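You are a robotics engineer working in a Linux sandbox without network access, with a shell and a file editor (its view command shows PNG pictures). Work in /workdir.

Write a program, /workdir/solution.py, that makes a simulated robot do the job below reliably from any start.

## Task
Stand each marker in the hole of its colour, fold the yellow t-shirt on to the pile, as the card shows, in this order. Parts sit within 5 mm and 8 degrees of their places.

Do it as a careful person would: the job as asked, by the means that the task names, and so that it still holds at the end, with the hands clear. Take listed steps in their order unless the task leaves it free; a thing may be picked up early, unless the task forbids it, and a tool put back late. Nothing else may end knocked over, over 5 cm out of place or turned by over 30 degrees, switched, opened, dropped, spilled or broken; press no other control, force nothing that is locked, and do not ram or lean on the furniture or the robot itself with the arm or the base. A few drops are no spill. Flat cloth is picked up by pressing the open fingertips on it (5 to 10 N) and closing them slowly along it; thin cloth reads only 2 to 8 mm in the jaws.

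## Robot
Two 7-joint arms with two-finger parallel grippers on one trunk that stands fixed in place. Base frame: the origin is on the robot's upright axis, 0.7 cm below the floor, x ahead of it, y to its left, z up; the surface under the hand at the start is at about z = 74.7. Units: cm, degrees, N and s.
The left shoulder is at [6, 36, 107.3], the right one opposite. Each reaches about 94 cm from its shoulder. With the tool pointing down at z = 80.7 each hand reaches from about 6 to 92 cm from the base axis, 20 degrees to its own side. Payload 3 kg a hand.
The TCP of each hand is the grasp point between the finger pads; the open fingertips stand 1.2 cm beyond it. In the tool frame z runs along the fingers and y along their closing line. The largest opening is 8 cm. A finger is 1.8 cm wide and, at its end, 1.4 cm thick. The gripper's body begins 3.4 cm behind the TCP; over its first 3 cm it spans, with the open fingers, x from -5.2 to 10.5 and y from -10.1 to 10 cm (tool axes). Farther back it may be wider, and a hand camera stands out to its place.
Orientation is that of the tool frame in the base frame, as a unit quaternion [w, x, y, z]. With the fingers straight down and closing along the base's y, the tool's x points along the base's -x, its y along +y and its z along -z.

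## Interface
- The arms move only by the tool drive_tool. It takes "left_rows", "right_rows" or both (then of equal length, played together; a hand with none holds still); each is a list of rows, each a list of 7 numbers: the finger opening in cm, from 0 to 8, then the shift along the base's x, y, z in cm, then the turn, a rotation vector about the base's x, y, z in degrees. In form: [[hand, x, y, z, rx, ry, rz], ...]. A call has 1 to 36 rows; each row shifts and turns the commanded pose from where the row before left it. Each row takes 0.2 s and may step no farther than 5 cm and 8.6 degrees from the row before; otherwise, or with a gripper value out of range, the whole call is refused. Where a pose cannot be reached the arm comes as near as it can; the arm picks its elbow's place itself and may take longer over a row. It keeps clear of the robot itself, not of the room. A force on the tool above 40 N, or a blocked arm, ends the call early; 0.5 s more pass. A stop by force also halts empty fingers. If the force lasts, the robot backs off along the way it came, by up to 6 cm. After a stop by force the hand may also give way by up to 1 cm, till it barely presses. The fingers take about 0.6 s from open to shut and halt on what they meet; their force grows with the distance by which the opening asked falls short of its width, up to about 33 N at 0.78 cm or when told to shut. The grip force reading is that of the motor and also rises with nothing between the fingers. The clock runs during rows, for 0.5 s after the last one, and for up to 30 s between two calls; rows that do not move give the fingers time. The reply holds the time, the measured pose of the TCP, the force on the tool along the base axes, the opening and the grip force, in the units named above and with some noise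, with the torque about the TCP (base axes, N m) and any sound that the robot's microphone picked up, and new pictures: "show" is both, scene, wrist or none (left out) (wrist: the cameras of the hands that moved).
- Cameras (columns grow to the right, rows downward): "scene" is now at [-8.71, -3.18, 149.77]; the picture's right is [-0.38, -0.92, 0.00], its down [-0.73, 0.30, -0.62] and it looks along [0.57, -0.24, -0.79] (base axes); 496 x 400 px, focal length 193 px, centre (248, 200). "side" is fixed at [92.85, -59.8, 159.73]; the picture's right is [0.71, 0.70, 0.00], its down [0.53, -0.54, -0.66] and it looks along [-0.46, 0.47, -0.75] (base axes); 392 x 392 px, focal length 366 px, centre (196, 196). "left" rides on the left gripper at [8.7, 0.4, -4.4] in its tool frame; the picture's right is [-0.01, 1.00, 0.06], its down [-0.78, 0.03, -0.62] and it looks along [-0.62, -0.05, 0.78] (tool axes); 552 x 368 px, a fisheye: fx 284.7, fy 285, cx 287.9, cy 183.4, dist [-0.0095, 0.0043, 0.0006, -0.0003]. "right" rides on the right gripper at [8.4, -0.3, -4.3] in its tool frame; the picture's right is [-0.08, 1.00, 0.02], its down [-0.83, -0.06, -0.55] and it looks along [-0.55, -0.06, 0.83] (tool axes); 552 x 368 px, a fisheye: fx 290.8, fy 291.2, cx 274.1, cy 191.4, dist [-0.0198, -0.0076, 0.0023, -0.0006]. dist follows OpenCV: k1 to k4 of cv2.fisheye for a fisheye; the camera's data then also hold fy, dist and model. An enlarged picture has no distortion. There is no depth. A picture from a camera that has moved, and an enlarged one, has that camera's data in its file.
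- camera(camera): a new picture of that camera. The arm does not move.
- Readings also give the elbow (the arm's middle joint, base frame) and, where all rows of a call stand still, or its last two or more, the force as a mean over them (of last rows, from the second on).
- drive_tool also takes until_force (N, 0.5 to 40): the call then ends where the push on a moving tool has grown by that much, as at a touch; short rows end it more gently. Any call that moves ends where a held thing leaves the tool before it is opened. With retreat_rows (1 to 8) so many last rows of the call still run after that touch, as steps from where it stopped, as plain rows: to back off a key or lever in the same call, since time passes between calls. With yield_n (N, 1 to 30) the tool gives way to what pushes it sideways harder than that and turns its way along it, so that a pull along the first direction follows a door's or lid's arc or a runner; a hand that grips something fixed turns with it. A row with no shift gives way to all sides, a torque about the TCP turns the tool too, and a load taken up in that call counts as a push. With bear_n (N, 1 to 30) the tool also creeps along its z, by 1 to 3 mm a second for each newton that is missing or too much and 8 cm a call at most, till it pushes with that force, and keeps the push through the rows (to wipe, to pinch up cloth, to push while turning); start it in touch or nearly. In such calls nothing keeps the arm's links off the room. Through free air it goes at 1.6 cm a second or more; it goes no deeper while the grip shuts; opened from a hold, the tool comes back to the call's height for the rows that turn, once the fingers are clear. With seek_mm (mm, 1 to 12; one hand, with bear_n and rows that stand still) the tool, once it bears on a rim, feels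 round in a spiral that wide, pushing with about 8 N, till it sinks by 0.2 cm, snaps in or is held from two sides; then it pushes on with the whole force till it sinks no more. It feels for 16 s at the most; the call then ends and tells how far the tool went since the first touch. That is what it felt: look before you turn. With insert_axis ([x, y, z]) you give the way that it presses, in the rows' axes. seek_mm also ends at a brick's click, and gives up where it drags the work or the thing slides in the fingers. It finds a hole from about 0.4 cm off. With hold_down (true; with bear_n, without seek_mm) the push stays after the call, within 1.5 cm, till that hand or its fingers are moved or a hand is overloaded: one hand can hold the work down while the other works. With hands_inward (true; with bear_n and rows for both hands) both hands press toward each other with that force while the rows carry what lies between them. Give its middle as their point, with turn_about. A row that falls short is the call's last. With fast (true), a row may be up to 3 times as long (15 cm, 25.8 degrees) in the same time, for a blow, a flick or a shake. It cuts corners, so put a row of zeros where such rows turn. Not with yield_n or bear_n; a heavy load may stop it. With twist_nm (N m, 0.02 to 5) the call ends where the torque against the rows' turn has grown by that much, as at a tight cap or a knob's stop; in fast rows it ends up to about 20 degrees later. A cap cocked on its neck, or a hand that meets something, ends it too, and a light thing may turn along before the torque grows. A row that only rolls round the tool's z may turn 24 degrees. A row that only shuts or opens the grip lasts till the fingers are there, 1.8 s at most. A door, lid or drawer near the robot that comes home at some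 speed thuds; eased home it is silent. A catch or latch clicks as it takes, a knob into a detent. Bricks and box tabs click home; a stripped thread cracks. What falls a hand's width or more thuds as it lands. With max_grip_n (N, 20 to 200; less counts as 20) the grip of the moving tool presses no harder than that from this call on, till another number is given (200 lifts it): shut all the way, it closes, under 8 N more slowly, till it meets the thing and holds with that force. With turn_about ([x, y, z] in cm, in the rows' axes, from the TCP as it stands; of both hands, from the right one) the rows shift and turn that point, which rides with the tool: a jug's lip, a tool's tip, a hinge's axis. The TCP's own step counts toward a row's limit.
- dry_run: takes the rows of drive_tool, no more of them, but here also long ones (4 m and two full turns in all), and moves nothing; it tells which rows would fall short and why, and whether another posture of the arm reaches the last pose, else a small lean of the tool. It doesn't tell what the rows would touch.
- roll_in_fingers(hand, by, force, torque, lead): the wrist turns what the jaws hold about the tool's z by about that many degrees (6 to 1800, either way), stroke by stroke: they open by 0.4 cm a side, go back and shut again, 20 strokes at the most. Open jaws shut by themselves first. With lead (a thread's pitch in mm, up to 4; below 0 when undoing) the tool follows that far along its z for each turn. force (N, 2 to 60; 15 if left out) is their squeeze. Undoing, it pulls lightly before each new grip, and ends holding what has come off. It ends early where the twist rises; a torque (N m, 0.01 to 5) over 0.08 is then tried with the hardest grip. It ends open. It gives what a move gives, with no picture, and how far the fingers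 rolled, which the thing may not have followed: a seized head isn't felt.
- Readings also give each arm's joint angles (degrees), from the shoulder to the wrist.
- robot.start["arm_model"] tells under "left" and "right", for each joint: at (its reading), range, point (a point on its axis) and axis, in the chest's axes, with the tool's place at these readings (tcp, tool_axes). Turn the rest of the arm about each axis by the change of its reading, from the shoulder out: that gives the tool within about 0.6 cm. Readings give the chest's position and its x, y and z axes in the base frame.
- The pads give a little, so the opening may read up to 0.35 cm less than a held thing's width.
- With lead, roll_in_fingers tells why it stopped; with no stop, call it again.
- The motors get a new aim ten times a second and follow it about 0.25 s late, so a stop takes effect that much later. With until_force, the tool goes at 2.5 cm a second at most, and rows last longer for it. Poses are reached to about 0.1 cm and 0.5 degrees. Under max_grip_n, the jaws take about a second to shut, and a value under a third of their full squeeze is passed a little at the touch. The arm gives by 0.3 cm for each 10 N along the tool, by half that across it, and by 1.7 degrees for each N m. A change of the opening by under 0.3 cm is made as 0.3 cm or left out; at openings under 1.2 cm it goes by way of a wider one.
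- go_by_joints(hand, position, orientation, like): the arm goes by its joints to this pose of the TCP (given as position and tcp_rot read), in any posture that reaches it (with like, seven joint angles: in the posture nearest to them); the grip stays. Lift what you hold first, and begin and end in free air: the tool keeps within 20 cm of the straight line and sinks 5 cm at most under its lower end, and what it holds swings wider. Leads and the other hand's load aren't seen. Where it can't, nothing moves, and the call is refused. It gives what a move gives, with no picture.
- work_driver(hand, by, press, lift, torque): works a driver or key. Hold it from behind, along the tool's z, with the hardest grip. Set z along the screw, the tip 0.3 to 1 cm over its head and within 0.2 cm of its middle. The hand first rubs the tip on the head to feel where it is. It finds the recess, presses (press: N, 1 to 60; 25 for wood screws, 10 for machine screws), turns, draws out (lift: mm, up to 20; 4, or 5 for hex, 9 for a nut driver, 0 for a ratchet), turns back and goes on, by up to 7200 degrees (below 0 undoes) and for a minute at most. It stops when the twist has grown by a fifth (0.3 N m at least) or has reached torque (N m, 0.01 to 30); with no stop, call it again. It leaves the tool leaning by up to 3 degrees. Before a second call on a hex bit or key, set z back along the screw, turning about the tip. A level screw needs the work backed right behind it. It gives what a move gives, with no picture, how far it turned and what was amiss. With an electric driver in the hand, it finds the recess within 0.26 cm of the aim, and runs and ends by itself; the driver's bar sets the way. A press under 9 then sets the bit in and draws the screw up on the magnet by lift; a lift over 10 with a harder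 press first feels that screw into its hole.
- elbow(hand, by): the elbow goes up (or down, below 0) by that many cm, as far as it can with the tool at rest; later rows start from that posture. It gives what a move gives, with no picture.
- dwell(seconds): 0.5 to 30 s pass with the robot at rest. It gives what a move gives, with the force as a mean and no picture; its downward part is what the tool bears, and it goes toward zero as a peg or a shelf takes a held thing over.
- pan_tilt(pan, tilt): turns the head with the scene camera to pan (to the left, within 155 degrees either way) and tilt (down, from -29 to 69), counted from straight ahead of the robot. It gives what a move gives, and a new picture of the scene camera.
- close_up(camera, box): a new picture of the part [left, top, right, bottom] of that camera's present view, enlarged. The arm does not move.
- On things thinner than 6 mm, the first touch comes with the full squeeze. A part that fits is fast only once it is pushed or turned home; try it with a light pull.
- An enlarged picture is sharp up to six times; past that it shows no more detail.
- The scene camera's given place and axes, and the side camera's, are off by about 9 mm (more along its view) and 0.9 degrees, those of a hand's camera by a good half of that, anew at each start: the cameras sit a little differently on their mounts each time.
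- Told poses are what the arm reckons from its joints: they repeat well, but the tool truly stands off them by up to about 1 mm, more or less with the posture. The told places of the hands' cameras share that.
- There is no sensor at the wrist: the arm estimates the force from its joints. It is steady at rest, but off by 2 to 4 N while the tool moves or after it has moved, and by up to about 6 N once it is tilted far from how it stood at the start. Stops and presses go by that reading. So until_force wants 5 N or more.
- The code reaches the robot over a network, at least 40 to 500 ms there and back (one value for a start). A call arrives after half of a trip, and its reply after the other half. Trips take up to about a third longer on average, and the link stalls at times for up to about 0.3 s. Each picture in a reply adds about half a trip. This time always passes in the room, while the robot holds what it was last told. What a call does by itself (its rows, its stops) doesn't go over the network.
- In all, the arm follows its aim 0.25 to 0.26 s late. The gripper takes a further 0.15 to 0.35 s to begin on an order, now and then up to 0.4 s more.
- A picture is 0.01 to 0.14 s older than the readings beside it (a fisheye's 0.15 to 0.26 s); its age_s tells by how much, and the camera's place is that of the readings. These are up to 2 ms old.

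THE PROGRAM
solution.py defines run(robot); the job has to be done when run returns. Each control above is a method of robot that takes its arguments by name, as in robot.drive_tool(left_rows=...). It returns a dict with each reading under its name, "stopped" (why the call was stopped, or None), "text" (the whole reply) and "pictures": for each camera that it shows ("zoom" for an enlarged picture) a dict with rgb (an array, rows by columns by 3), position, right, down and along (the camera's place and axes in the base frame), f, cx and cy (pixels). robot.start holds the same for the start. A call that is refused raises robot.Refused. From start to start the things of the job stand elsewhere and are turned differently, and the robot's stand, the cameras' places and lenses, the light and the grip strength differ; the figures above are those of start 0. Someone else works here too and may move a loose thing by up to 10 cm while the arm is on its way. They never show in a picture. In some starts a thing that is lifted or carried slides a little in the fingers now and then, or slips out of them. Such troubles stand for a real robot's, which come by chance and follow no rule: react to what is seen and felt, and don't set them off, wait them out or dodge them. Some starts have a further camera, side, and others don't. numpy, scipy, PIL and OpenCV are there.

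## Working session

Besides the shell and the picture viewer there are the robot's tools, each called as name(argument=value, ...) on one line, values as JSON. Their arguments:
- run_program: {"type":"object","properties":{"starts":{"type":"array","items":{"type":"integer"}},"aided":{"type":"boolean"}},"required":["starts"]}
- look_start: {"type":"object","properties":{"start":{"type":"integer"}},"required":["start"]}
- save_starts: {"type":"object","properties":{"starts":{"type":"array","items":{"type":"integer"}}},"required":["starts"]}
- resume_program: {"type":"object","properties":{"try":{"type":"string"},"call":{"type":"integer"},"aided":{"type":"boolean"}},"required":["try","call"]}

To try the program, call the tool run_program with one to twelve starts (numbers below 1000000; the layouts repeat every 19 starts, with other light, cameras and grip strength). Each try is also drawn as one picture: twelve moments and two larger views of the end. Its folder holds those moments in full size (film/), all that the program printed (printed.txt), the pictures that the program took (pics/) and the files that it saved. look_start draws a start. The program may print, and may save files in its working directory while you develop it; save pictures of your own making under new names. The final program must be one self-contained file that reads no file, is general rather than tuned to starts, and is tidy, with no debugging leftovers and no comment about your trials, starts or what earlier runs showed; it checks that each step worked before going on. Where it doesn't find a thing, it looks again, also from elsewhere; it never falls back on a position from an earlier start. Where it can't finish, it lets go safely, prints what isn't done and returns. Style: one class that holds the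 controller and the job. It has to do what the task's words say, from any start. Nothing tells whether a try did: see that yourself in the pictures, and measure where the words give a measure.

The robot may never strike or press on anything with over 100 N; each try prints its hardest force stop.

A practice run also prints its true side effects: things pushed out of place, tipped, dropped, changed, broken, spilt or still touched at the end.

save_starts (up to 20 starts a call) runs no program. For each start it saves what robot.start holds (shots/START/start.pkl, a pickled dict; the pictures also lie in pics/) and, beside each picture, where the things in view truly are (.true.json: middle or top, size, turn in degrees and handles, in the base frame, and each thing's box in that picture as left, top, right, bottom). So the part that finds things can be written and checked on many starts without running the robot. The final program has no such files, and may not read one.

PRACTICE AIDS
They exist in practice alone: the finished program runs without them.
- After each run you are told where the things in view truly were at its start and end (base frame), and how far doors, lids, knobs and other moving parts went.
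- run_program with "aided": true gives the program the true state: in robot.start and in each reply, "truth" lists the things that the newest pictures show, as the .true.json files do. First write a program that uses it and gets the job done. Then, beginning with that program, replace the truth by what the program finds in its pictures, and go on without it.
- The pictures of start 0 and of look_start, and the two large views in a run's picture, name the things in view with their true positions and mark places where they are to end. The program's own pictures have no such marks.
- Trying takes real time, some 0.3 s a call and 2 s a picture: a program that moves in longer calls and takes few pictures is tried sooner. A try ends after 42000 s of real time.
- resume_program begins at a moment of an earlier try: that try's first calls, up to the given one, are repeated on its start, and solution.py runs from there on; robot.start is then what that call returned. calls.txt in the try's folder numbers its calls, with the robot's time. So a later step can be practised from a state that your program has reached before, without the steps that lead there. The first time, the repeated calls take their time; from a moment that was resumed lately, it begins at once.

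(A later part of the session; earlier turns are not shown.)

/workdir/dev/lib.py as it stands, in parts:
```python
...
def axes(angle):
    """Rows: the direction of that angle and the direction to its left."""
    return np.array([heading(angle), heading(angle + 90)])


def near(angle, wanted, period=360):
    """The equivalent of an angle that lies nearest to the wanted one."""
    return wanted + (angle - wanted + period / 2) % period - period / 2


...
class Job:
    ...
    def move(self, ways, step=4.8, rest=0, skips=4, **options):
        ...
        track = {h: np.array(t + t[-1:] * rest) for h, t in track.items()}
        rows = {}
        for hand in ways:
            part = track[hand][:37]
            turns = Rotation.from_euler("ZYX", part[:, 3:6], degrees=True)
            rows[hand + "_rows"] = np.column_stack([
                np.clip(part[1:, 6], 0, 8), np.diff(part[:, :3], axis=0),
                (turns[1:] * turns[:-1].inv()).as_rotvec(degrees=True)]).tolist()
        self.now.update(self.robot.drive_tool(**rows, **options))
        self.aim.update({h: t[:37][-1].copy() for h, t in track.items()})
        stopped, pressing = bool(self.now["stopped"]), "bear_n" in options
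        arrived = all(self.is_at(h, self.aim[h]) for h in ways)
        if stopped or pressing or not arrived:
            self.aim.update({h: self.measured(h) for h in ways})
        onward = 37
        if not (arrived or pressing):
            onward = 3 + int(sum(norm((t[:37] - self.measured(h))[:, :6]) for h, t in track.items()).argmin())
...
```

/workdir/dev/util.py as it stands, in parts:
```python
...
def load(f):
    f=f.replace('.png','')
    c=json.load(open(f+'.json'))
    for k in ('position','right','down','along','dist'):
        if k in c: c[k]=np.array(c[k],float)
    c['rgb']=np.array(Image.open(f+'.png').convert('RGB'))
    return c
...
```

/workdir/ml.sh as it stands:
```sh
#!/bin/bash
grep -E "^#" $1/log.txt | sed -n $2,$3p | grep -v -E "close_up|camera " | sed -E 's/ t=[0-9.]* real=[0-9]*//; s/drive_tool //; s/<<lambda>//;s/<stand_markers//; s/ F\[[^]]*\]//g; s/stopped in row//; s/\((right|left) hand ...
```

View /workdir/tmp/a.png

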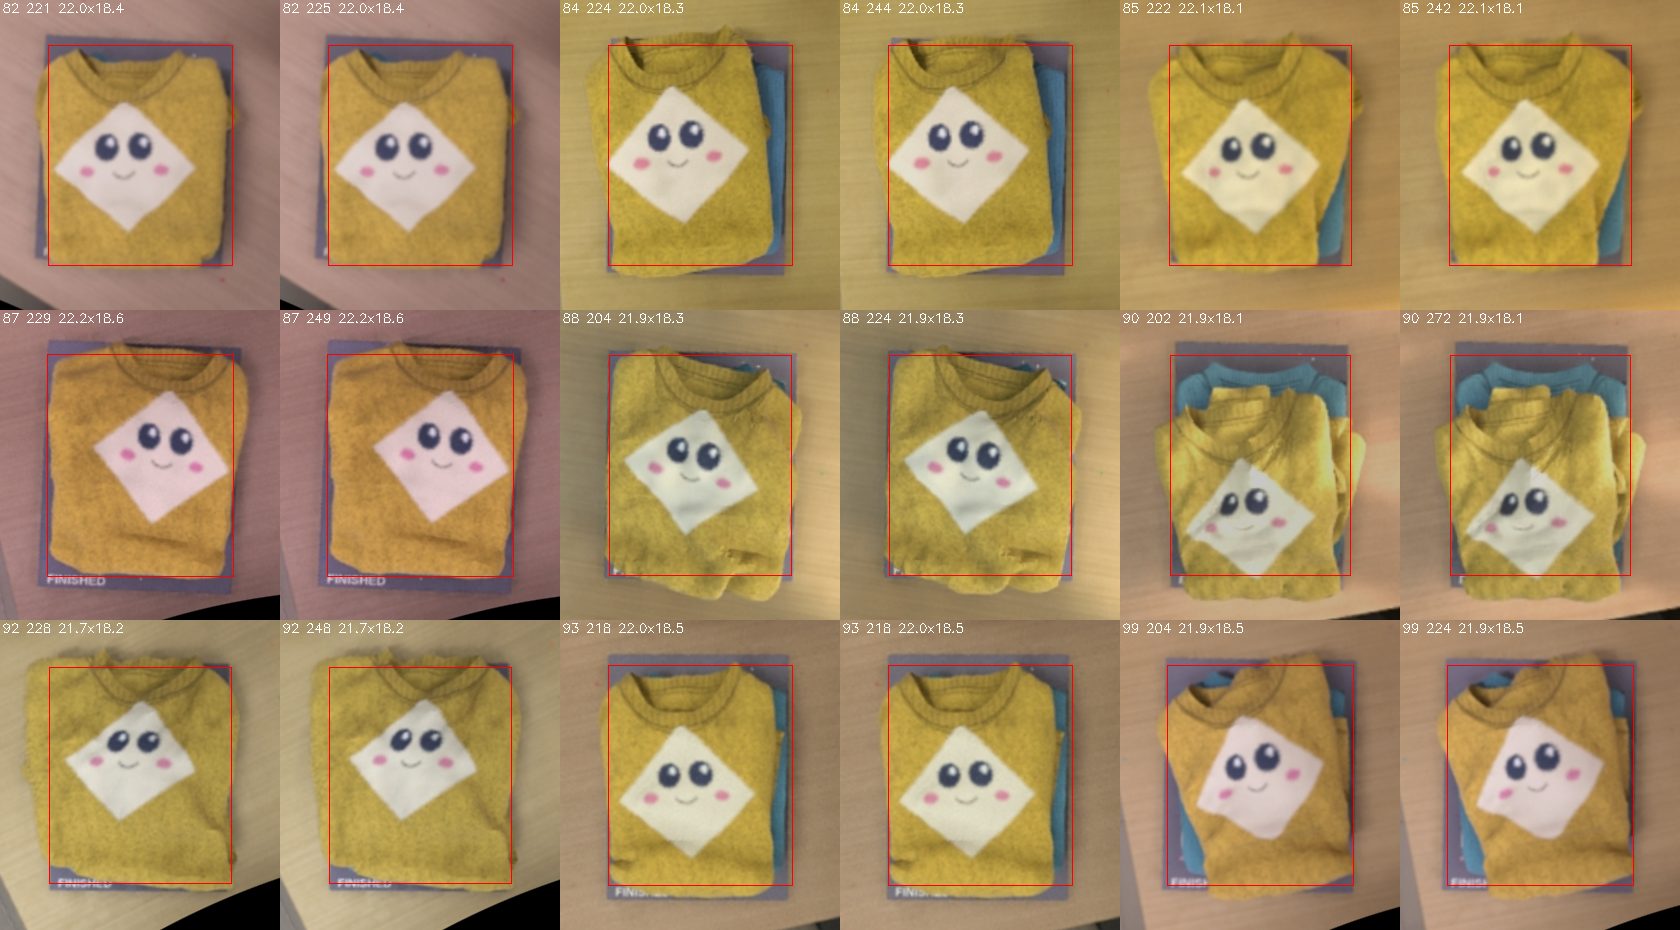

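```bash
cd /workdir; grep -n "" runs/031_start87/log.txt | sed -n '/#19[0-9] /,/#214 /p' | sed -E 's/ t=[0-9.]* real=[0-9]*//; s/drive_tool //; s/ F\[[^]]*\]//g; s/, /,/g' | cut -c1-250 | head -50
```

```text
216:#190 carry<fold_over<fold_hem_up l[28.84,-27.2,78.73] gap0.46 q[51,44,20,104,-73,29,101] r[40.26,-32.3,78.74] gap0.27 q[-39,18,31,152,48,39,-208] 
217:#191 let_go<fold_over<fold_hem_up l[27.46,-29.87,79.41] gap3.53 q[53,46,22,100,-70,32,99] r[38.78,-35.08,82.04] gap3.46 q[-47,10,33,155,45,46,-208] 
218:   TEXT left hand out of reach,approached as far as the arm can: row 5 (row 5: the arm would meet the other arm; short by 2.4 cm and 0.0 degrees) | left joints allow a turn about the tool's z of: [290.0,-20.0] | right joints allow a turn about th
219:#192 elbow raise_elbows<let_go<fold_over l[27.45,-29.85,79.44] gap3.53 q[60,44,13,101,-63,28,96] 
220:#193 elbow raise_elbows<let_go<fold_over r[38.79,-35.0,81.99] gap3.46 q[-47,10,33,155,45,46,-208] 
221:#194 let_go<fold_over<fold_hem_up l[27.48,-29.87,79.52] gap3.53 q[60,44,13,101,-63,28,96] r[38.76,-35.02,85.05] gap3.46 q[-47,3,34,156,46,53,-206] 
222:   TEXT left hand out of reach,approached as far as the arm can: row 1 (row 1: the arm would meet the other arm; short by 3.8 cm and 0.0 degrees) | left joints allow a turn about the tool's z of: [290.0,-20.0] | right joints allow a turn about th
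223:#195 elbow raise_elbows<let_go<fold_over r[38.78,-35.03,85.05] gap3.46 q[-47,3,34,156,45,53,-206] 
224:#196 let_go<fold_over<fold_hem_up l[27.47,-29.86,79.5] gap3.53 q[60,44,13,101,-63,28,96] r[38.78,-35.04,87.12] gap3.46 q[-47,-1,34,156,46,57,-205] 
225:   TEXT left hand out of reach,approached as far as the arm can: row 1 (row 1: the arm would meet the other arm; short by 3.9 cm and 0.0 degrees) | left joints allow a turn about the tool's z of: [290.0,-20.0] | right joints allow a turn about th
226:#197 elbow raise_elbows<let_go<fold_over r[38.78,-35.02,87.13] gap3.46 q[-47,-1,34,156,46,57,-205] 
227:#198 let_go<fold_over<fold_hem_up l[27.46,-29.87,79.5] gap3.53 q[60,44,13,101,-63,28,96] r[38.8,-34.99,88.51] gap3.46 q[-47,-4,33,156,46,59,-204] 
228:   TEXT left hand out of reach,approached as far as the arm can: row 1 (row 1: the arm would meet the other arm; short by 3.9 cm and 0.0 degrees) | left joints allow a turn about the tool's z of: [290.0,-20.0] | right joints allow a turn about th
229:#199 elbow raise_elbows<let_go<fold_over r[38.81,-34.98,88.51] gap3.46 q[-47,-4,33,156,46,59,-204] 
230:#200 let_go<fold_over<fold_hem_up l[27.46,-29.86,79.51] gap3.53 q[60,44,13,101,-63,28,96] r[38.8,-34.99,89.44] gap3.46 q[-47,-6,33,156,46,61,-203] 
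231:   TEXT left hand out of reach,approached as far as the arm can: row 1 (row 1: the arm would meet the other arm; short by 3.9 cm and 0.0 degrees) | left joints allow a turn about the tool's z of: [290.0,-20.0] | right joints allow a turn about th
232:#201 travel<park<let_go l[27.45,-29.85,79.51] gap3.53 q[60,44,13,101,-63,28,96] r[38.81,-35.08,90.23] gap3.46 q[-47,-8,33,156,46,63,-203] 
233:   TEXT left hand out of reach,approached as far as the arm can: row 1 (row 1: the arm would meet the other arm; short by 4.0 cm and 0.0 degrees) | left joints allow a turn about the tool's z of: [290.0,-20.0] | right joints allow a turn about th
234:#202 park<let_go<fold_over l[27.45,-29.85,79.52] gap8.02 q[60,44,13,101,-63,28,96] 
235:   TEXT left hand out of reach,approached as far as the arm can: row 1 (row 1: the arm would meet the other arm; short by 3.8 cm and 0.0 degrees) | left joints allow a turn about the tool's z of: [290.0,-20.0]
236:#203 elbow raise_elbows<park<let_go r[38.81,-35.03,90.15] gap3.46 q[-47,-8,33,156,46,63,-203] 
237:#204 park<let_go<fold_over l[27.45,-29.85,79.52] gap8.02 q[60,44,13,101,-63,28,96] 
238:   TEXT left hand out of reach,approached as far as the arm can: row 1 (row 1: the arm would meet the other arm; short by 3.8 cm and 0.0 degrees) | left joints allow a turn about the tool's z of: [290.0,-20.0]
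239:#205 elbow raise_elbows<park<let_go r[38.81,-35.03,90.15] gap3.46 q[-47,-8,33,156,46,63,-203] 
240:#206 park<let_go<fold_over l[27.45,-29.85,79.52] gap8.02 q[60,44,13,101,-63,28,96] 
241:   TEXT left hand out of reach,approached as far as the arm can: row 1 (row 1: the arm would meet the other arm; short by 3.8 cm and 0.0 degrees) | left joints allow a turn about the tool's z of: [290.0,-20.0]
242:#207 elbow raise_elbows<park<let_go r[38.81,-35.03,90.15] gap3.46 q[-47,-8,33,156,46,63,-203] 
243:#208 park<let_go<fold_over l[27.45,-29.85,79.52] gap8.02 q[60,44,13,101,-63,28,96] 
244:   TEXT left hand out of reach,approached as far as the arm can: row 1 (row 1: the arm would meet the other arm; short by 3.8 cm and 0.0 degrees) | left joints allow a turn about the tool's z of: [290.0,-20.0]
245:#209 elbow raise_elbows<park<let_go r[38.81,-35.03,90.15] gap3.46 q[-47,-8,33,156,46,63,-203] 
246:#210 park<let_go<fold_over l[27.45,-29.85,79.52] gap8.02 q[60,44,13,101,-63,28,96] 
247:   TEXT left hand out of reach,approached as far as the arm can: row 1 (row 1: the arm would meet the other arm; short by 3.8 cm and 0.0 degrees) | left joints allow a turn about the tool's z of: [290.0,-20.0]
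248:#211 go_by_joints unwind<park<let_go l[30.0,48.0,120.02] gap8.02 q[-26,-53,-1,144,-1,90,-26] 
249:#212 park<let_go<fold_over r[38.82,-35.03,94.48] gap7.98 q[-46,-16,30,155,45,71,-200] 
250:#213 go_by_joints unwind<park<let_go r[29.96,-48.0,120.0] gap7.98 q[-26,-54,-1,144,0,89,-26] 
251:#214 close_up head_picture<head_picture<look_at_shirt 
```

```bash
cd /workdir; for s in 82 93; do echo == $s; grep -E "draw_board|slide_pile|^pile" runs/031_start$s/log.txt | sed -E 's/ t=[0-9.]* real=[0-9]*//; s/drive_tool //; s/, /,/g; s/<slide_pile//; s/<lay_on_pile//;s/np.float64//g' | cut -c1-230 | head -34; done
```

```text
== 82
pile namespace(middle=array([65.65,50.2 ]),angle=18.434904098510742,length=22.123292922973633,width=18.44240951538086,rims={-1: (13.0),1: (12.799999999999999)}) middle [57.8  10.69]
pile namespace(middle=array([65.62,50.21]),angle=18.434904098510742,length=22.199188232421875,width=18.44240951538086,rims={-1: (13.0),1: (12.7)}) middle [57.8  10.69]
#189 travel<come_to<draw_board l[53.63,46.2,77.27] F[-0.5,-0.5,-1.7] gap7.99 q[-2,28,-14,146,-26,-12,31] 
#190 draw_board l[53.61,46.13,76.37] F[-0.5,-2.0,-2.0] gap7.99 q[-2,30,-14,145,-26,-13,31] STOP stopped in row 5 (left hand): the force on the tool passed its limit at 40 N (the readings are from after the stop); the commanded pos
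#191 draw_board l[53.77,46.12,76.35] F[-6.7,-1.3,11.9] gap7.99 q[-2,30,-14,145,-25,-13,31] 
#192 draw_board l[44.16,24.2,75.75] F[0.0,-0.6,-2.3] gap7.99 q[52,29,-24,159,11,-18,40] STOP stopped in row 27 (left hand): the force on the tool passed its limit at 40 N (the readings are from after the stop); the commanded pose 
#193 draw_board l[42.33,23.57,82.76] F[-0.4,-0.7,-3.8] gap7.99 q[88,16,-54,165,25,-6,30] 
#198 travel<come_to<draw_board l[68.47,36.36,77.33] F[-1.0,0.1,2.9] gap7.99 q[131,-76,-115,88,-59,79,-134] 
#199 come_to<draw_board l[68.47,36.38,104.44] F[-0.8,0.3,-0.7] gap7.99 q[128,-58,-98,81,-44,101,-135] 
#200 go_by_joints unwind<come_to<draw_board l[68.49,36.35,104.35] F[-1.1,0.7,1.1] gap7.99 q[-9,26,9,84,1,87,-162] 
#201 travel<come_to<draw_board l[68.49,36.31,77.4] F[-0.7,0.0,2.8] gap7.99 q[-9,47,9,92,-2,59,-162] 
#202 draw_board l[68.6,36.32,76.38] F[-0.2,0.0,1.8] gap7.99 q[-10,48,9,92,-2,57,-162] STOP stopped in row 6 (left hand): the force on the tool changed by as much as was asked; the commanded pose now lies on the row's line,as far a
#203 draw_board l[68.47,36.28,76.37] F[1.0,0.3,12.7] gap7.96 q[-9,48,9,92,-2,57,-162] 
#204 draw_board l[67.04,30.98,76.37] F[2.0,4.9,8.6] gap7.99 q[-6,46,11,96,-2,55,-158] 
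#205 draw_board l[68.76,31.54,82.81] F[-0.2,-0.1,-1.9] gap7.99 q[-8,42,12,92,-1,64,-158] 
pile namespace(middle=array([55.09,28.35]),angle=26.146833419799805,length=22.037574768066406,width=18.435810089111328,rims={-1: (12.5),1: (13.299999999999999)}) middle [51.8  -0.51]
#228 travel<come_to<draw_board l[43.94,23.01,76.94] F[0.4,-0.8,0.5] gap7.78 q[105,55,-58,148,100,26,-13] 
#229 come_to<draw_board l[43.96,23.02,104.03] F[1.4,-0.5,-4.1] gap7.78 q[139,60,-118,153,49,57,12] 
#230 go_by_joints unwind<come_to<draw_board l[44.18,23.0,104.36] F[-0.2,-1.0,-3.1] gap7.78 q[36,-30,-13,155,-28,46,68] 
#231 travel<come_to<draw_board l[44.11,22.98,77.35] F[-1.0,-1.5,-1.4] gap7.78 q[64,29,-49,150,-72,-9,120] 
#232 draw_board<fold_shirt l[44.15,22.94,76.41] F[-0.1,-0.5,-0.3] gap7.92 q[67,33,-51,151,-62,-13,112] STOP stopped in row 5 (left hand): the force on the tool changed by as much as was asked; the commanded pose now lies on the ro
#233 draw_board<fold_shirt l[44.16,22.94,76.36] F[-3.6,-0.5,13.2] gap7.96 q[67,34,-51,151,-61,-14,112] 
#234 draw_board<fold_shirt l[54.72,44.82,76.35] F[-2.8,-4.3,5.1] gap7.99 q[20,40,-41,129,-88,-20,108] 
#235 draw_board<fold_shirt l[53.31,44.42,81.01] F[0.5,0.0,-3.6] gap7.99 q[40,45,-62,131,-93,-33,119] 
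#248 travel<come_to<draw_board l[52.27,44.25,86.85] F[-0.5,-1.1,-2.8] gap7.99 q[45,36,-70,135,-100,-33,118] 
#249 travel<come_to<draw_board l[52.14,44.01,88.96] F[0.7,0.4,-3.2] gap7.99 q[47,32,-72,134,-106,-33,119] 
#250 travel<come_to<draw_board l[51.21,37.77,91.19] F[-0.1,0.1,-1.0] gap7.99 q[-35,20,25,120,-164,-33,109] 
#251 travel<come_to<draw_board l[51.03,37.33,91.03] F[0.4,0.3,-1.0] gap7.99 q[-36,20,26,120,-164,-33,105] 
#252 travel<come_to<draw_board l[50.82,36.9,90.87] F[1.2,0.5,-1.9] gap7.99 q[-37,21,27,120,-164,-33,102] 
#265 travel<come_to<draw_board l[50.35,39.27,92.1] F[0.3,-1.0,-1.3] gap7.99 q[-28,16,16,122,-164,-33,104] 
#266 travel<come_to<draw_board l[50.25,39.57,92.05] F[0.1,-1.4,-0.4] gap7.99 q[-29,16,16,122,-163,-33,101] 
#267 travel<come_to<draw_board l[50.14,39.87,91.89] F[-0.3,-1.8,-0.8] gap7.99 q[-30,16,17,122,-162,-32,98] 
#268 travel<come_to<draw_board l[50.06,40.07,91.79] F[0.4,-1.1,-2.2] gap7.99 q[-31,16,17,122,-162,-33,96] 
#269 travel<come_to<draw_board l[50.04,40.28,91.7] F[0.6,-1.8,-1.6] gap7.99 q[-35,17,21,122,-164,-33,97] 
== 93
pile namespace(middle=array([57.11,57.81]),angle=-23.02549743652341,length=22.090700149536133,width=18.5345458984375,rims={-1: (14.299999999999999),1: (14.1)}) middle [57.4  18.15]
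pile namespace(middle=array([57.08,57.78]),angle=-22.619834899902344,length=22.080005645751953,width=18.51691246032715,rims={-1: (14.299999999999999),1: (14.1)}) middle [57.4  18.15]
#188 travel<come_to<draw_board l[44.17,63.16,76.11] F[4.8,-2.3,-0.1] gap8.01 q[-45,27,12,139,63,11,-119] 
#189 draw_board l[44.12,63.11,75.3] F[3.6,-2.9,-0.3] gap8.01 q[-45,28,13,138,64,10,-120] STOP stopped in row 4 (left hand): the force on the tool passed its limit at 52 N (the readings are from after the stop); the commanded pose 
#190 draw_board l[44.17,63.11,75.32] F[4.5,-3.8,0.4] gap8.01 q[-45,28,13,138,64,10,-120] STOP stopped in row 2 (left hand): the force on the tool passed its limit at 41 N (the readings are from after the stop); the commanded pose 
#191 draw_board l[41.75,47.78,75.29] F[4.3,1.7,10.6] gap7.98 q[-35,25,22,144,120,3,-159] 
#192 draw_board l[39.79,48.46,81.99] F[4.2,1.1,-1.7] gap8.01 q[-51,7,38,159,84,6,-120] 
#197 travel<come_to<draw_board l[67.67,39.05,75.93] F[-0.5,2.5,1.4] gap8.01 q[-27,68,43,72,-48,92,0] 
#198 draw_board l[67.66,39.07,75.39] F[-0.2,2.4,1.7] gap8.01 q[-27,68,42,72,-48,92,0] STOP stopped in row 4 (left hand): the force on the tool changed by as much as was asked; the commanded pose now lies on the row's line,as far a
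#199 draw_board l[67.58,39.09,75.38] F[3.0,0.5,12.5] gap7.98 q[-27,68,42,73,-48,91,0] 
#200 draw_board l[67.11,37.17,75.37] F[-0.3,4.0,16.2] gap7.98 q[-26,67,43,74,-47,91,2] 
#201 draw_board l[68.61,36.44,81.63] F[-3.1,0.1,-0.4] gap8.01 q[-24,63,43,70,-44,97,0] 
pile namespace(middle=array([54.81,43.12]),angle=-18.43495178222659,length=22.009458541870117,width=18.4803524017334,rims={-1: (14.299999999999999),1: (14.1)}) middle [52.2  12.15]
#221 travel<come_to<draw_board l[41.47,47.52,76.08] F[4.7,-2.3,1.3] gap7.77 q[5,21,-15,149,113,14,-138] 
#222 draw_board<fold_shirt l[41.51,47.53,75.3] F[5.1,-2.5,1.7] gap7.77 q[6,23,-15,148,115,15,-140] STOP stopped in row 5 (left hand): the force on the tool changed by as much as was asked; the commanded pose now lies on the row's 
#223 draw_board<fold_shirt l[41.52,47.53,75.28] F[2.3,-2.6,13.6] gap7.77 q[5,23,-15,148,114,15,-140] 
#224 draw_board<fold_shirt l[43.94,61.96,75.1] F[3.5,-7.1,15.6] gap7.83 q[-6,30,-24,137,86,25,-127] 
#225 draw_board<fold_shirt l[42.09,62.83,81.65] F[4.4,-2.9,-0.3] gap7.77 q[-3,17,-30,145,71,23,-117] 
#230 travel<come_to<draw_board l[42.62,56.62,75.74] F[5.3,0.6,-0.2] gap7.77 q[19,31,-40,144,102,29,-131] 
#231 draw_board<fold_shirt l[42.58,56.57,75.44] F[5.2,-0.7,1.6] gap7.77 q[19,32,-40,144,102,29,-132] STOP stopped in row 3 (left hand): the force on the tool changed by as much as was asked; the commanded pose now lies on the row'
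#232 draw_board<fold_shirt l[42.61,56.6,75.34] F[0.7,0.4,14.7] gap7.77 q[18,32,-40,144,101,30,-131] 
#233 draw_board<fold_shirt l[44.0,62.0,75.3] F[1.3,-7.4,15.1] gap7.83 q[12,36,-42,137,94,35,-128] 
#234 draw_board<fold_shirt l[42.15,62.82,81.87] F[3.9,0.1,-1.7] gap7.77 q[18,23,-50,144,80,31,-121] 
#239 travel<come_to<draw_board l[43.85,60.06,75.73] F[3.2,0.0,0.7] gap7.77 q[14,34,-40,140,96,31,-129] 
#240 draw_board<fold_shirt l[43.83,60.07,75.4] F[3.0,-1.3,1.7] gap7.77 q[14,34,-40,140,96,31,-129] STOP stopped in row 4 (left hand): the force on the tool changed by as much as was asked; the commanded pose now lies on the row's 
#241 draw_board<fold_shirt l[43.89,60.11,75.33] F[1.4,-1.0,12.6] gap7.77 q[14,35,-40,139,95,32,-128] 
#242 draw_board<fold_shirt l[43.98,62.1,75.3] F[3.5,-3.3,15.0] gap7.8 q[11,36,-41,137,93,34,-128] 
#243 draw_board<fold_shirt l[42.1,62.77,81.78] F[3.3,0.9,1.0] gap7.77 q[16,22,-49,144,79,30,-121] 
```

```bash
cd /workdir; grep -H "passed its limit" runs/0{2[4-9],3}*/log.txt | sed -E 's/ t=[0-9.]* real=[0-9]*//; s/drive_tool //; s/, /,/g; s/ F\[[^]]*\]//g; s/STOP stopped in row//; s/the force on the tool passed its limit at//; s/\(the readings.*//; s/runs.//; s/.log.txt//' | cut -c1-220 | tail -40; cat runs/031_start93/printed.txt | tail; grep -A12 -n "class" dev/t32.py | head -5; cat dev/t32.py | head -40; cat shots/0/pics/000_scene.true.json | python3 -m json.tool | tr -d ' \n' | cut -c1-3000
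```

```text
025_start39:#1119 pinch<pinch<spread_by_hem l[56.18,-19.5,75.29] gap0.1 q[30,65,27,69,-31,52,-76] r[37.85,-33.15,76.6] gap0.49 q[-38,22,41,152,-46,42,5]  9 (right hand):  44 N 
025_start39:   TEXT left joints allow a turn about the tool's z of: [140.0,-120.0] | right joints allow a turn about the tool's z of: [120.0,-230.0] | stops so far: 1,the hardest at 44 N | stopped in row 9 (right hand): 
025_start40:#35 take_marker<shift_marker<stand_markers r[52.31,-28.93,76.83] gap0.94 q[-10,26,14,140,-23,16,100]  3 (right hand):  44 N 
025_start40:   TEXT right joints allow a turn about the tool's z of: [80.0,-340.0] | stops so far: 1,the hardest at 44 N | stopped in row 3 (right hand):  44 N 
025_start43:#234 slide_pile<fold_shirt<guarded l[36.88,46.42,74.83] gap8.0 q[151,-29,-162,168,23,-33,-3]  1 (left hand):  40 N 
025_start43:   TEXT left joints allow a turn about the tool's z of: [200.0,-120.0] | stops so far: 1,the hardest at 40 N | stopped in row 1 (left hand):  40 N 
026_start42:#46 take_marker<shift_marker<stand_markers r[40.91,-39.46,75.9] gap2.64 q[13,19,-8,158,43,4,-88]  6 (right hand):  40 N 
026_start42:   TEXT right joints allow a turn about the tool's z of: [230.0,-200.0] | stops so far: 1,the hardest at 40 N | stopped in row 6 (right hand):  40 N 
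026_start45:#32 trim<take_marker<shift_marker r[54.43,-30.78,79.98] gap2.66 q[-10,21,14,140,-15,18,89]  2 (right hand):  48 N 
026_start45:   TEXT right joints allow a turn about the tool's z of: [90.0,-330.0] | stops so far: 1,the hardest at 48 N | stopped in row 2 (right hand):  48 N 
026_start45:#37 take_marker<shift_marker<stand_markers r[54.36,-30.92,77.78] gap0.3 q[-8,25,12,138,-16,18,89]  4 (right hand):  45 N 
026_start45:   TEXT right joints allow a turn about the tool's z of: [90.0,-330.0] | stops so far: 2,the hardest at 48 N | stopped in row 4 (right hand):  45 N 
026_start45:#100 take_marker<shift_marker<stand_markers r[54.75,-30.89,77.39] gap1.26 q[-1,26,5,137,-9,17,85]  3 (right hand):  40 N 
026_start45:   TEXT right joints allow a turn about the tool's z of: [80.0,-330.0] | stops so far: 3,the hardest at 48 N | stopped in row 3 (right hand):  40 N 
026_start45:#108 take_marker<shift_marker<stand_markers r[56.02,-31.29,81.4] gap2.55 q[-2,20,6,138,-7,20,86]  4 (right hand):  54 N 
026_start45:   TEXT right joints allow a turn about the tool's z of: [80.0,-330.0] | stops so far: 4,the hardest at 54 N | stopped in row 4 (right hand):  54 N 
026_start45:#113 take_marker<shift_marker<stand_markers r[55.11,-30.72,77.8] gap0.0 q[0,25,5,137,-7,18,87]  5 (right hand):  76 N 
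026_start45:   TEXT right joints allow a turn about the tool's z of: [80.0,-340.0] | stops so far: 5,the hardest at 76 N | stopped in row 5 (right hand):  76 N 
026_start45:#133 take_marker<shift_marker<stand_markers r[55.12,-30.81,77.79] gap0.37 q[0,25,5,137,-6,18,86]  4 (right hand):  40 N 
026_start45:   TEXT right joints allow a turn about the tool's z of: [80.0,-330.0] | stops so far: 6,the hardest at 76 N | stopped in row 4 (right hand):  40 N 
026_start45:#143 take_marker<shift_marker<stand_markers r[55.02,-30.9,77.8] gap0.0 q[1,25,4,137,-6,18,85]  6 (right hand):  40 N 
026_start45:   TEXT right joints allow a turn about the tool's z of: [80.0,-330.0] | stops so far: 7,the hardest at 76 N | stopped in row 6 (right hand):  40 N 
026_start45:#150 take_marker<shift_marker<stand_markers r[55.97,-31.23,81.39] gap2.63 q[0,20,5,138,-5,20,85]  4 (right hand):  54 N 
026_start45:   TEXT right joints allow a turn about the tool's z of: [80.0,-330.0] | stops so far: 8,the hardest at 76 N | stopped in row 4 (right hand):  54 N 
026_start45:#155 take_marker<shift_marker<stand_markers r[55.19,-30.87,77.79] gap0.37 q[1,25,4,137,-5,18,85]  4 (right hand):  63 N 
026_start45:   TEXT right joints allow a turn about the tool's z of: [80.0,-330.0] | stops so far: 9,the hardest at 76 N | stopped in row 4 (right hand):  63 N 
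026_start45:#176 take_marker<shift_marker<stand_markers r[55.06,-30.81,77.8] gap0.37 q[1,25,4,137,-6,18,86]  4 (right hand):  47 N 
026_start45:   TEXT right joints allow a turn about the tool's z of: [80.0,-330.0] | stops so far: 10,the hardest at 76 N | stopped in row 4 (right hand):  47 N 
030_start72:#106 pinch<pinch<fold_hem_up l[55.8,7.21,75.03] gap3.19 q[33,37,-3,125,-10,9,29] r[67.13,3.87,74.73] gap3.19 q[30,72,1,48,13,75,-144]  5 (left hand):  40 N 
030_start72:   TEXT left joints allow a turn about the tool's z of: [280.0,-140.0] | right joints allow a turn about the tool's z of: [40.0,-70.0] | stops so far: 1,the hardest at 40 N | stopped in row 5 (left hand):  40
030_start77:#59 travel<pinch<pinch l[59.02,-23.69,75.45] gap3.57 q[54,82,-18,33,19,67,-92] r[38.47,-42.82,77.15] gap3.57 q[-21,14,5,159,-45,17,-15]  27 (right hand):  41 N 
030_start77:   TEXT left joints allow a turn about the tool's z of: [120.0,-210.0] | right joints allow a turn about the tool's z of: [190.0,-200.0] | stops so far: 1,the hardest at 41 N | stopped in row 27 (right hand):
031_start82:#190 draw_board<slide_pile<lay_on_pile l[53.61,46.13,76.37] gap7.99 q[-2,30,-14,145,-26,-13,31]  5 (left hand):  40 N 
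031_start82:   TEXT left joints allow a turn about the tool's z of: [300.0,-200.0] | stops so far: 1,the hardest at 40 N | stopped in row 5 (left hand):  40 N 
031_start82:#192 draw_board<slide_pile<lay_on_pile l[44.16,24.2,75.75] gap7.99 q[52,29,-24,159,11,-18,40]  27 (left hand):  40 N 
031_start82:   TEXT left joints allow a turn about the tool's z of: [330.0,-140.0] | stops so far: 2,the hardest at 40 N | stopped in row 27 (left hand):  40 N 
031_start93:#189 draw_board<slide_pile<lay_on_pile l[44.12,63.11,75.3] gap8.01 q[-45,28,13,138,64,10,-120]  4 (left hand):  52 N 
031_start93:   TEXT left joints allow a turn about the tool's z of: [190.0,-240.0] | stops so far: 1,the hardest at 52 N | stopped in row 4 (left hand):  52 N 
031_start93:#190 draw_board<slide_pile<lay_on_pile l[44.17,63.11,75.32] gap8.01 q[-45,28,13,138,64,10,-120]  2 (left hand):  41 N 
031_start93:   TEXT left joints allow a turn about the tool's z of: [190.0,-240.0] | stops so far: 2,the hardest at 52 N | stopped in row 2 (left hand):  41 N 
Not done: the t-shirt is not on the pile in its place: 'NoneType' object has no attribute 'middle'
from util import *; from lib import *; import lib,re,pickle,time
np.set_printoptions(precision=1,suppress=True,linewidth=200)
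def terms(self,origin,way):
    cloth = np.vstack([SHIRT, (SHIRT + np.roll(SHIRT, 1, 0)) / 2, box_points((-14, 14), (-8, 8), 9)])* [-1, 0.96] - [20, 0]
    pairs=[(along, 6.7) * TWINS for along in (0.5, -20, -37)]+[[(-1.3, 14.8 * side), (-28, 21.5 * side)] for side in (1, -1)]
    points=origin+cloth@axes(way); T=[(excess(1.5, grid_values(self.map_grid, self.room, points)) ** 2).sum(-1) / 3,excess(1, grid_values(self.map_grid, self.flat, points)).sum(-1) / 4]; C=[];P=[]
    for pair in np.array(pairs) @ axes(way):
        facing, lean = bearing(pair[0] - pair[1]) - 90, lean_apart(norm(pair[0] - pair[1]))
        leeway = ([(0, lean + sway) for sway in (0, -8, 8)] if lean else [(turn, tilt) for turn in (0, -30, 30) for tilt in (0, -15, 24)])
        for hand, own, other in zip(HANDS, pair, pair[::-1]):
            yaw, hindered = facing - 90 * SIDE[hand], 40 if lean or hand=="left" else 16
            P.append(np.min([self.pinch_cost(hand, origin + own, yaw + turn, tilt, hindered)+ abs(turn) / 8 for turn, tilt in leeway], 0))
            C.append(crowding(hand, origin + own, origin + other, 1 if lean else 0) ** 2 / 4)
    return np.array(T),np.array(P),np.array(C)
for r in sorted(glob.glob('../runs/030*')+glob.glob('../runs/029*')):
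    if not glob.glob(r+'/state*'): continue
    j=job_of(r); j.map_room(); e,f=j.folding_place(); print(r[-7:],int(r.split('start')[1])%19,e,f,*terms(j,e,f))
{"time_s":0.0,"things":[{"name":"fabricmarker","centre":[45.6,-42.6,76.0],"size":[1.6,1.4,11.8],"yaw":12.0,"tilt":90,"foot_top_z":[74.9,77.1],"box":[270,181,290,193]},{"name":"fabricmarker","centre":[52.1,-41.7,76.0],"size":[1.6,1.4,11.8],"yaw":11.0,"tilt":90,"foot_top_z":[74.9,77.1],"box":[263,173,282,184]},{"name":"fabricmarker","centre":[40.9,-42.6,76.0],"size":[1.6,1.4,11.8],"yaw":-3.0,"tilt":90,"foot_top_z":[74.9,77.1],"box":[273,189,296,197]},{"name":"yellowt-shirt","centre":[49.7,-5.0,77.5],"corners":[[37.4,-6.5,75.0],[56.0,-13.8,75.6],[61.2,-1.8,75.0],[39.3,3.5,76.0]],"top_z":83.9,"own_corners":[[56.0,-6.2,75.8],[54.6,0.5,74.8],[40.3,3.1,75.0],[59.5,-2.9,74.8]],"lies_open":0.21,"neck":[50.0,-6.4,74.9],"box":[185,184,221,228]},{"name":"foldingcard","centre":[87.5,-1.7,87.9],"size":[42.0,19.3,26.5],"yaw":-84.0,"tilt":0,"foot_top_z":[74.7,101.2],"box":[121,100,223,181]},{"name":"markerboard","centre":[50.4,-41.3,75.0],"size":[18.5,24.1,0.6],"yaw":-82.0,"tilt":0,"foot_top_z":[74.7,75.3],"box":[247,167,302,206]},{"name":"markerstand","centre":[58.6,-40.1,77.4],"size":[14.4,5.2,4.2],"yaw":-82.0,"tilt":0,"foot_top_z":[75.3,79.5],"box":[251,159,279,180]}]}
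```

```bash
cd /workdir; diff <(sed -n '/def take_marker/,/def free_place/p' runs/026_start45/solution.py) <(sed -n '/def take_marker/,/def free_place/p' src/p3.py); diff <(sed -n '/def bar_of/,/def shoulder/p' runs/026_start45/solution.py) <(sed -n '/def bar_of/,/def shoulder/p' dev/lib.py) | head -30; ./ml.sh runs/026_start45 27 45; ls runs | grep -E "start(7|26|45|64|83)$"
```

```text
32,35c32,37
<         self.move({"right": above}, step=2.5, rest=1)
<         self.trim({"right": above})
<         if not self.move({"right": new}, step=0.5, until_force=8):
<             self.move({"right": self.changed("right", 0.2 * UP)})
---
>         self.move({"right": self.changed("right", grip=new[6])}, rest=2)
>         if self.move({"right": [new + pose(6 * UP), above]}, step=2.5, rest=1) and self.trim({"right": above}):
>             if not self.move({"right": new}, step=0.4, until_force=8):
>                 self.move({"right": self.changed("right", 0.15 * UP)})
>         if self.aim["right"][2] > new[2] + 0.65:
>             return None
#29 travel<take_marker<shift_marker r[54.92,-32.71,85.37] gap7.99 
#31 take_marker<shift_marker r[54.28,-30.71,80.31] gap2.55 
#32 trim<take_marker<shift_marker r[54.43,-30.78,79.98] gap2.66 STOP  2  passed its limit at 48 N (the readings are from after the stop); the commanded pose is now the me
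#33 trim<take_marker<shift_marker r[54.12,-30.99,79.39] gap2.66 
#34 trim<take_marker<shift_marker r[54.22,-31.01,79.02] gap2.66 
#35 take_marker<shift_marker r[54.26,-30.96,77.17] gap2.66 STOP  6  changed by as much as was asked; the commanded pose now lies on the row's line,as far along as t
#36 take_marker<shift_marker r[54.24,-30.96,77.29] gap2.66 
#37 take_marker<shift_marker r[54.36,-30.92,77.78] gap0.3 STOP  4  passed its limit at 45 N (the readings are from after the stop); the commanded pose is now the me
#38 take_marker<shift_marker r[54.22,-30.97,82.28] gap2.77 
#39 travel<park<look_at_markers r[29.77,-48.08,119.52] gap7.99 
#42 travel<take_marker<shift_marker r[54.9,-32.75,85.12] gap7.99 
#44 take_marker<shift_marker r[54.27,-31.11,78.69] gap2.55 
#45 trim<take_marker<shift_marker r[54.43,-30.94,79.1] gap2.55 
021_start7
026_start45
029_start64
```

View /workdir/runs/026_start45/film.png

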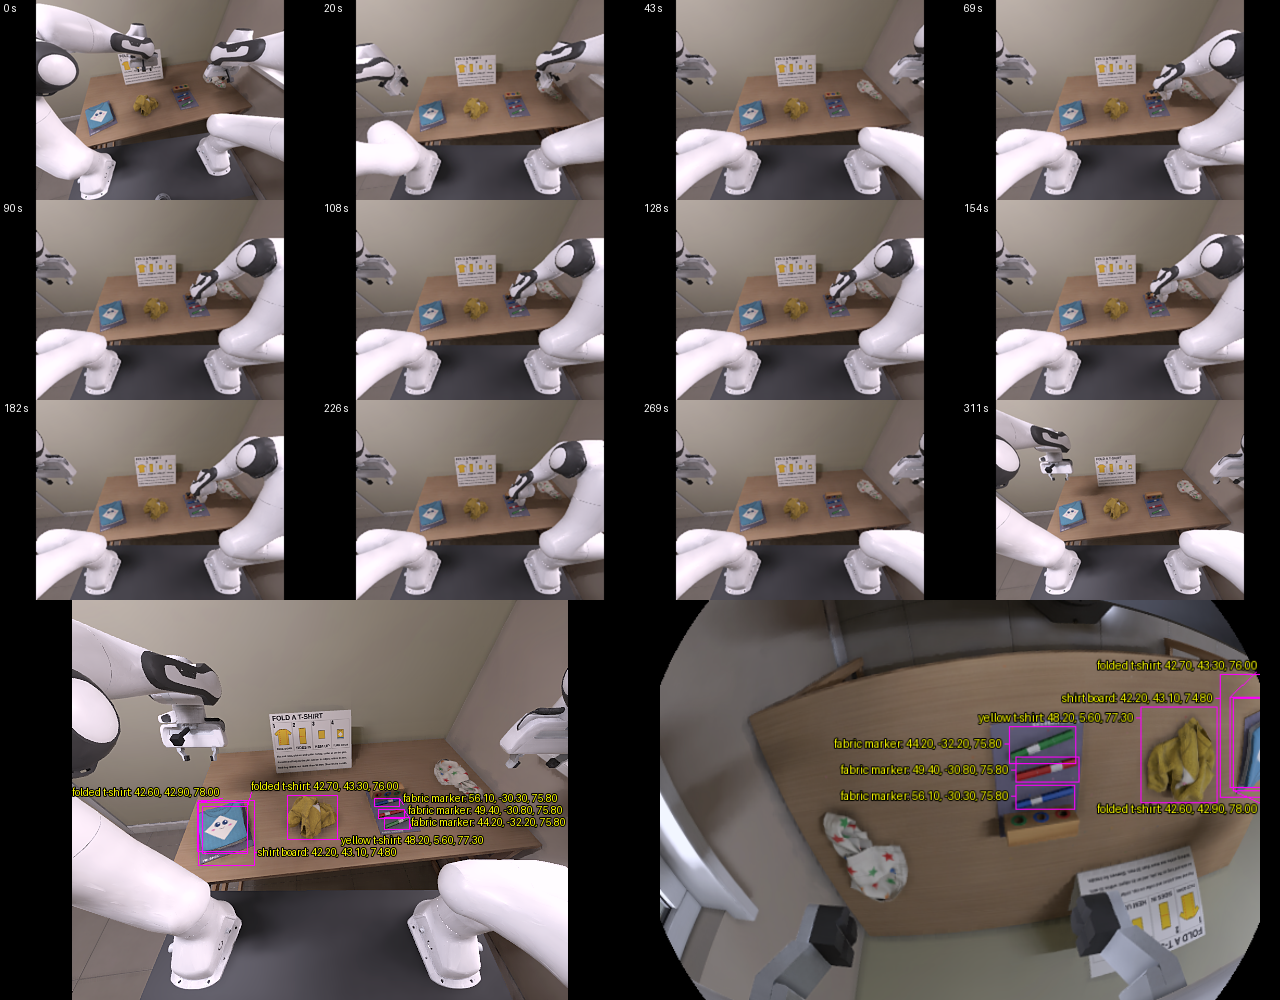

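```bash
cd /workdir/dev; cat > t35.py <<'EOF'
from util import *; from lib import *
R=[]
for d in sorted(glob.glob('../shots/*'),key=lambda d:int(d.split('/')[-1])):
    T=json.load(open(d+'/pics/000_scene.true.json'))['things']
    st=[t for t in T if t['name']=='marker stand']; ms=[t for t in T if t['name']=='fabric marker']
    if not st or not ms: continue
    st=st[0]; A=axes(st['yaw']); out=[]
    for m in ms:
        c=(np.array(m['centre'][:2])-st['centre'][:2])@A.T; out.append((round(abs(c[1])-st['size'][1]/2,1),round(c[0],1),round(near(m['yaw']-st['yaw']+90,0,180))))
    R.append((min(out),d.split('/')[-1]))
for r in sorted(R)[:14]: print(np.array(r[0]),r[1])
print(len(R))
EOF
python3 t35.py; head -12 ../runs/026_start45/printed.txt | cut -c1-300; ls ../runs/026_start45; python3 -c "
import json
for t in json.load(open('/workdir/runs/026_start45/pics/000_scene.true.json'))['things']: print(t)" 2>&1 | cut -c1-200
```

```text
[3.7 0.6 5. ] 2
[  4.1   0.6 -19. ] 6
[4.1 0.7 3. ] 0
[ 4.3 -0.9 -5. ] 9
[ 4.7 -0.9 -1. ] 11
[4.7 0.7 8. ] 10
[ 5.  -0.6 13. ] 7
[ 5.3 -1.1 19. ] 17
[ 5.3  0.1 10. ] 5
[5.3 1.4 8. ] 8
[ 5.4 -1.  11. ] 18
[  5.4  -0.1 -39. ] 4
[ 5.7  1.4 -8. ] 13
[6.  0.1 0. ] 3
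19
['the red marker does not stand in its hole', 'the blue marker does not stand in its hole', 'the green marker does not stand in its hole']
calls.txt
film
film.png
log.txt
pics
printed.txt
solution.py
state_180.pkl
Traceback (most recent call last):
  File "<string>", line 3, in <module>
    for t in json.load(open('/workdir/runs/026_start45/pics/000_scene.true.json'))['things']: print(t)
                       ~~~~^^^^^^^^^^^^^^^^^^^^^^^^^^^^^^^^^^^^^^^^^^^^^^^^^^^^^^
FileNotFoundError: [Errno 2] No such file or directory: '/workdir/runs/026_start45/pics/000_scene.true.json'
```

save_starts(starts=[45,100,101,102,103,104,105,106,107,108,109,110,111,112,113,114,115,116,117,118])

```text
shots/45: start.pkl, pics/000_scene.true.json, pics/000_right.true.json, pics/000_left.true.json, pics/000_side.true.json
shots/100: start.pkl, pics/000_scene.true.json, pics/000_right.true.json, pics/000_left.true.json, pics/000_side.true.json
shots/101: start.pkl, pics/000_scene.true.json, pics/000_right.true.json, pics/000_left.true.json, pics/000_side.true.json
shots/102: start.pkl, pics/000_scene.true.json, pics/000_right.true.json, pics/000_left.true.json, pics/000_side.true.json
shots/103: start.pkl, pics/000_scene.true.json, pics/000_right.true.json, pics/000_left.true.json, pics/000_side.true.json
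shots/104: start.pkl, pics/000_scene.true.json, pics/000_right.true.json, pics/000_left.true.json, pics/000_side.true.json
shots/105: start.pkl, pics/000_scene.true.json, pics/000_right.true.json, pics/000_left.true.json, pics/000_side.true.json
shots/106: start.pkl, pics/000_scene.true.json, pics/000_right.true.json, pics/000_left.true.json, pics/000_side.true.json
shots/107: start.pkl, pics/000_scene.true.json, pics/000_right.true.json, pics/000_left.true.json, pics/000_side.true.json
shots/108: start.pkl, pics/000_scene.true.json, pics/000_right.true.json, pics/000_left.true.json, pics/000_side.true.json
shots/109: start.pkl, pics/000_scene.true.json, pics/000_right.true.json, pics/000_left.true.json, pics/000_side.true.json
shots/110: start.pkl, pics/000_scene.true.json, pics/000_right.true.json, pics/000_left.true.json, pics/000_side.true.json
shots/111: start.pkl, pics/000_scene.true.json, pics/000_right.true.json, pics/000_left.true.json, pics/000_side.true.json
shots/112: start.pkl, pics/000_scene.true.json, pics/000_right.true.json, pics/000_left.true.json, pics/000_side.true.json
shots/113: start.pkl, pics/000_scene.true.json, pics/000_right.true.json, pics/000_left.true.json, pics/000_side.true.json
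shots/114: start.pkl, pics/000_scene.true.json, pics/000_right.true.json, pics/000_left.true.json, pics/000_side.true.json
shots/115: start.pkl, pics/000_scene.true.json, pics/000_right.true.json, pics/000_left.true.json, pics/000_side.true.json
shots/116: start.pkl, pics/000_scene.true.json, pics/000_right.true.json, pics/000_left.true.json, pics/000_side.true.json
shots/117: start.pkl, pics/000_scene.true.json, pics/000_right.true.json, pics/000_left.true.json, pics/000_side.true.json
shots/118: start.pkl, pics/000_scene.true.json, pics/000_right.true.json, pics/000_left.true.json, pics/000_side.true.json
```

```bash
cd /workdir/dev; python3 t35.py; python3 -c "
import json
for t in json.load(open('/workdir/shots/45/pics/000_scene.true.json'))['things']: print(t)" 2>&1 | cut -c1-200; cd ..; ./ml.sh runs/026_start45 44 60
```

```text
[3.7 0.6 5. ] 116
[3.7 0.6 5. ] 2
[  4.1   0.6 -19. ] 101
[  4.1   0.6 -19. ] 6
[4.1 0.7 3. ] 0
[4.1 0.7 3. ] 114
[ 4.3 -0.9 -5. ] 9
[ 4.3 -0.8 -5. ] 104
[ 4.7 -0.9 -1. ] 106
[ 4.7 -0.9 -1. ] 11
[4.7 0.7 8. ] 10
[4.7 0.7 8. ] 105
[ 5.  -0.6 13. ] 102
[ 5.  -0.6 13. ] 45
39
{'name': 'fabric marker', 'centre': [49.2, -30.8, 75.8], 'size': [1.7, 1.5, 12.4], 'yaw': -165.0, 'tilt': 90, 'foot_top_z': [74.7, 76.9], 'box': [285, 193, 309, 204]}
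{'name': 'fabric marker', 'centre': [54.1, -30.8, 75.8], 'size': [1.7, 1.5, 12.4], 'yaw': 19.0, 'tilt': 90, 'foot_top_z': [74.7, 76.9], 'box': [282, 185, 305, 196]}
{'name': 'fabric marker', 'centre': [44.1, -32.2, 75.8], 'size': [1.7, 1.5, 12.4], 'yaw': 23.0, 'tilt': 90, 'foot_top_z': [74.7, 76.9], 'box': [291, 200, 315, 214]}
{'name': 'yellow t-shirt', 'centre': [48.2, 5.6, 77.3], 'corners': [[36.4, 5.0, 75.1], [49.1, -6.1, 75.2], [56.7, 9.7, 76.9], [45.7, 15.9, 76.0]], 'top_z': 83.1, 'own_corners': [[51.8, 7.5, 74.6], [44
{'name': 'marker board', 'centre': [52.7, -31.7, 74.8], 'size': [17.8, 26.9, 0.6], 'yaw': -84.0, 'tilt': 0, 'foot_top_z': [74.5, 75.1], 'box': [270, 177, 326, 221]}
{'name': 'folding card', 'centre': [90.0, 5.4, 87.7], 'size': [42.0, 19.3, 26.5], 'yaw': -84.0, 'tilt': 0, 'foot_top_z': [74.5, 101.0], 'box': [163, 98, 255, 170]}
{'name': 'marker stand', 'centre': [61.9, -30.6, 77.3], 'size': [15.1, 5.5, 4.4], 'yaw': -84.0, 'tilt': 0, 'foot_top_z': [75.1, 79.5], 'box': [273, 168, 307, 187]}
#44 take_marker<shift_marker r[54.27,-31.11,78.69] gap2.55 
#45 trim<take_marker<shift_marker r[54.43,-30.94,79.1] gap2.55 
#46 take_marker<shift_marker r[54.42,-31.02,77.12] gap2.55 STOP  6  changed by as much as was asked; the commanded pose now lies on the row's line,as far along as t
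#47 take_marker<shift_marker r[54.42,-30.98,77.32] gap2.55 
#48 take_marker<shift_marker r[54.42,-30.93,77.79] gap0.0 STOP  7 (right hand): the held thing left the tool; the commanded pose is now the measured one
#49 take_marker<shift_marker r[54.43,-30.97,82.73] gap2.81 
#50 travel<park<look_at_markers r[29.99,-48.03,119.99] gap7.99 
#53 travel<take_marker<shift_marker r[55.07,-32.76,85.55] gap7.99 
#55 take_marker<shift_marker r[54.38,-31.02,79.13] gap2.63 
#56 take_marker<shift_marker r[54.41,-30.96,77.11] gap2.63 STOP  6  changed by as much as was asked; the commanded pose now lies on the row's line,as far along as t
#57 take_marker<shift_marker r[54.41,-31.0,77.33] gap2.63 
#58 take_marker<shift_marker r[54.51,-30.99,77.84] gap0.0 STOP  6 (right hand): the held thing left the tool; the commanded pose is now the measured one
#59 take_marker<shift_marker r[54.48,-31.0,82.82] gap2.81 
#60 travel<park<look_at_markers r[29.92,-48.02,119.92] gap7.99 
```

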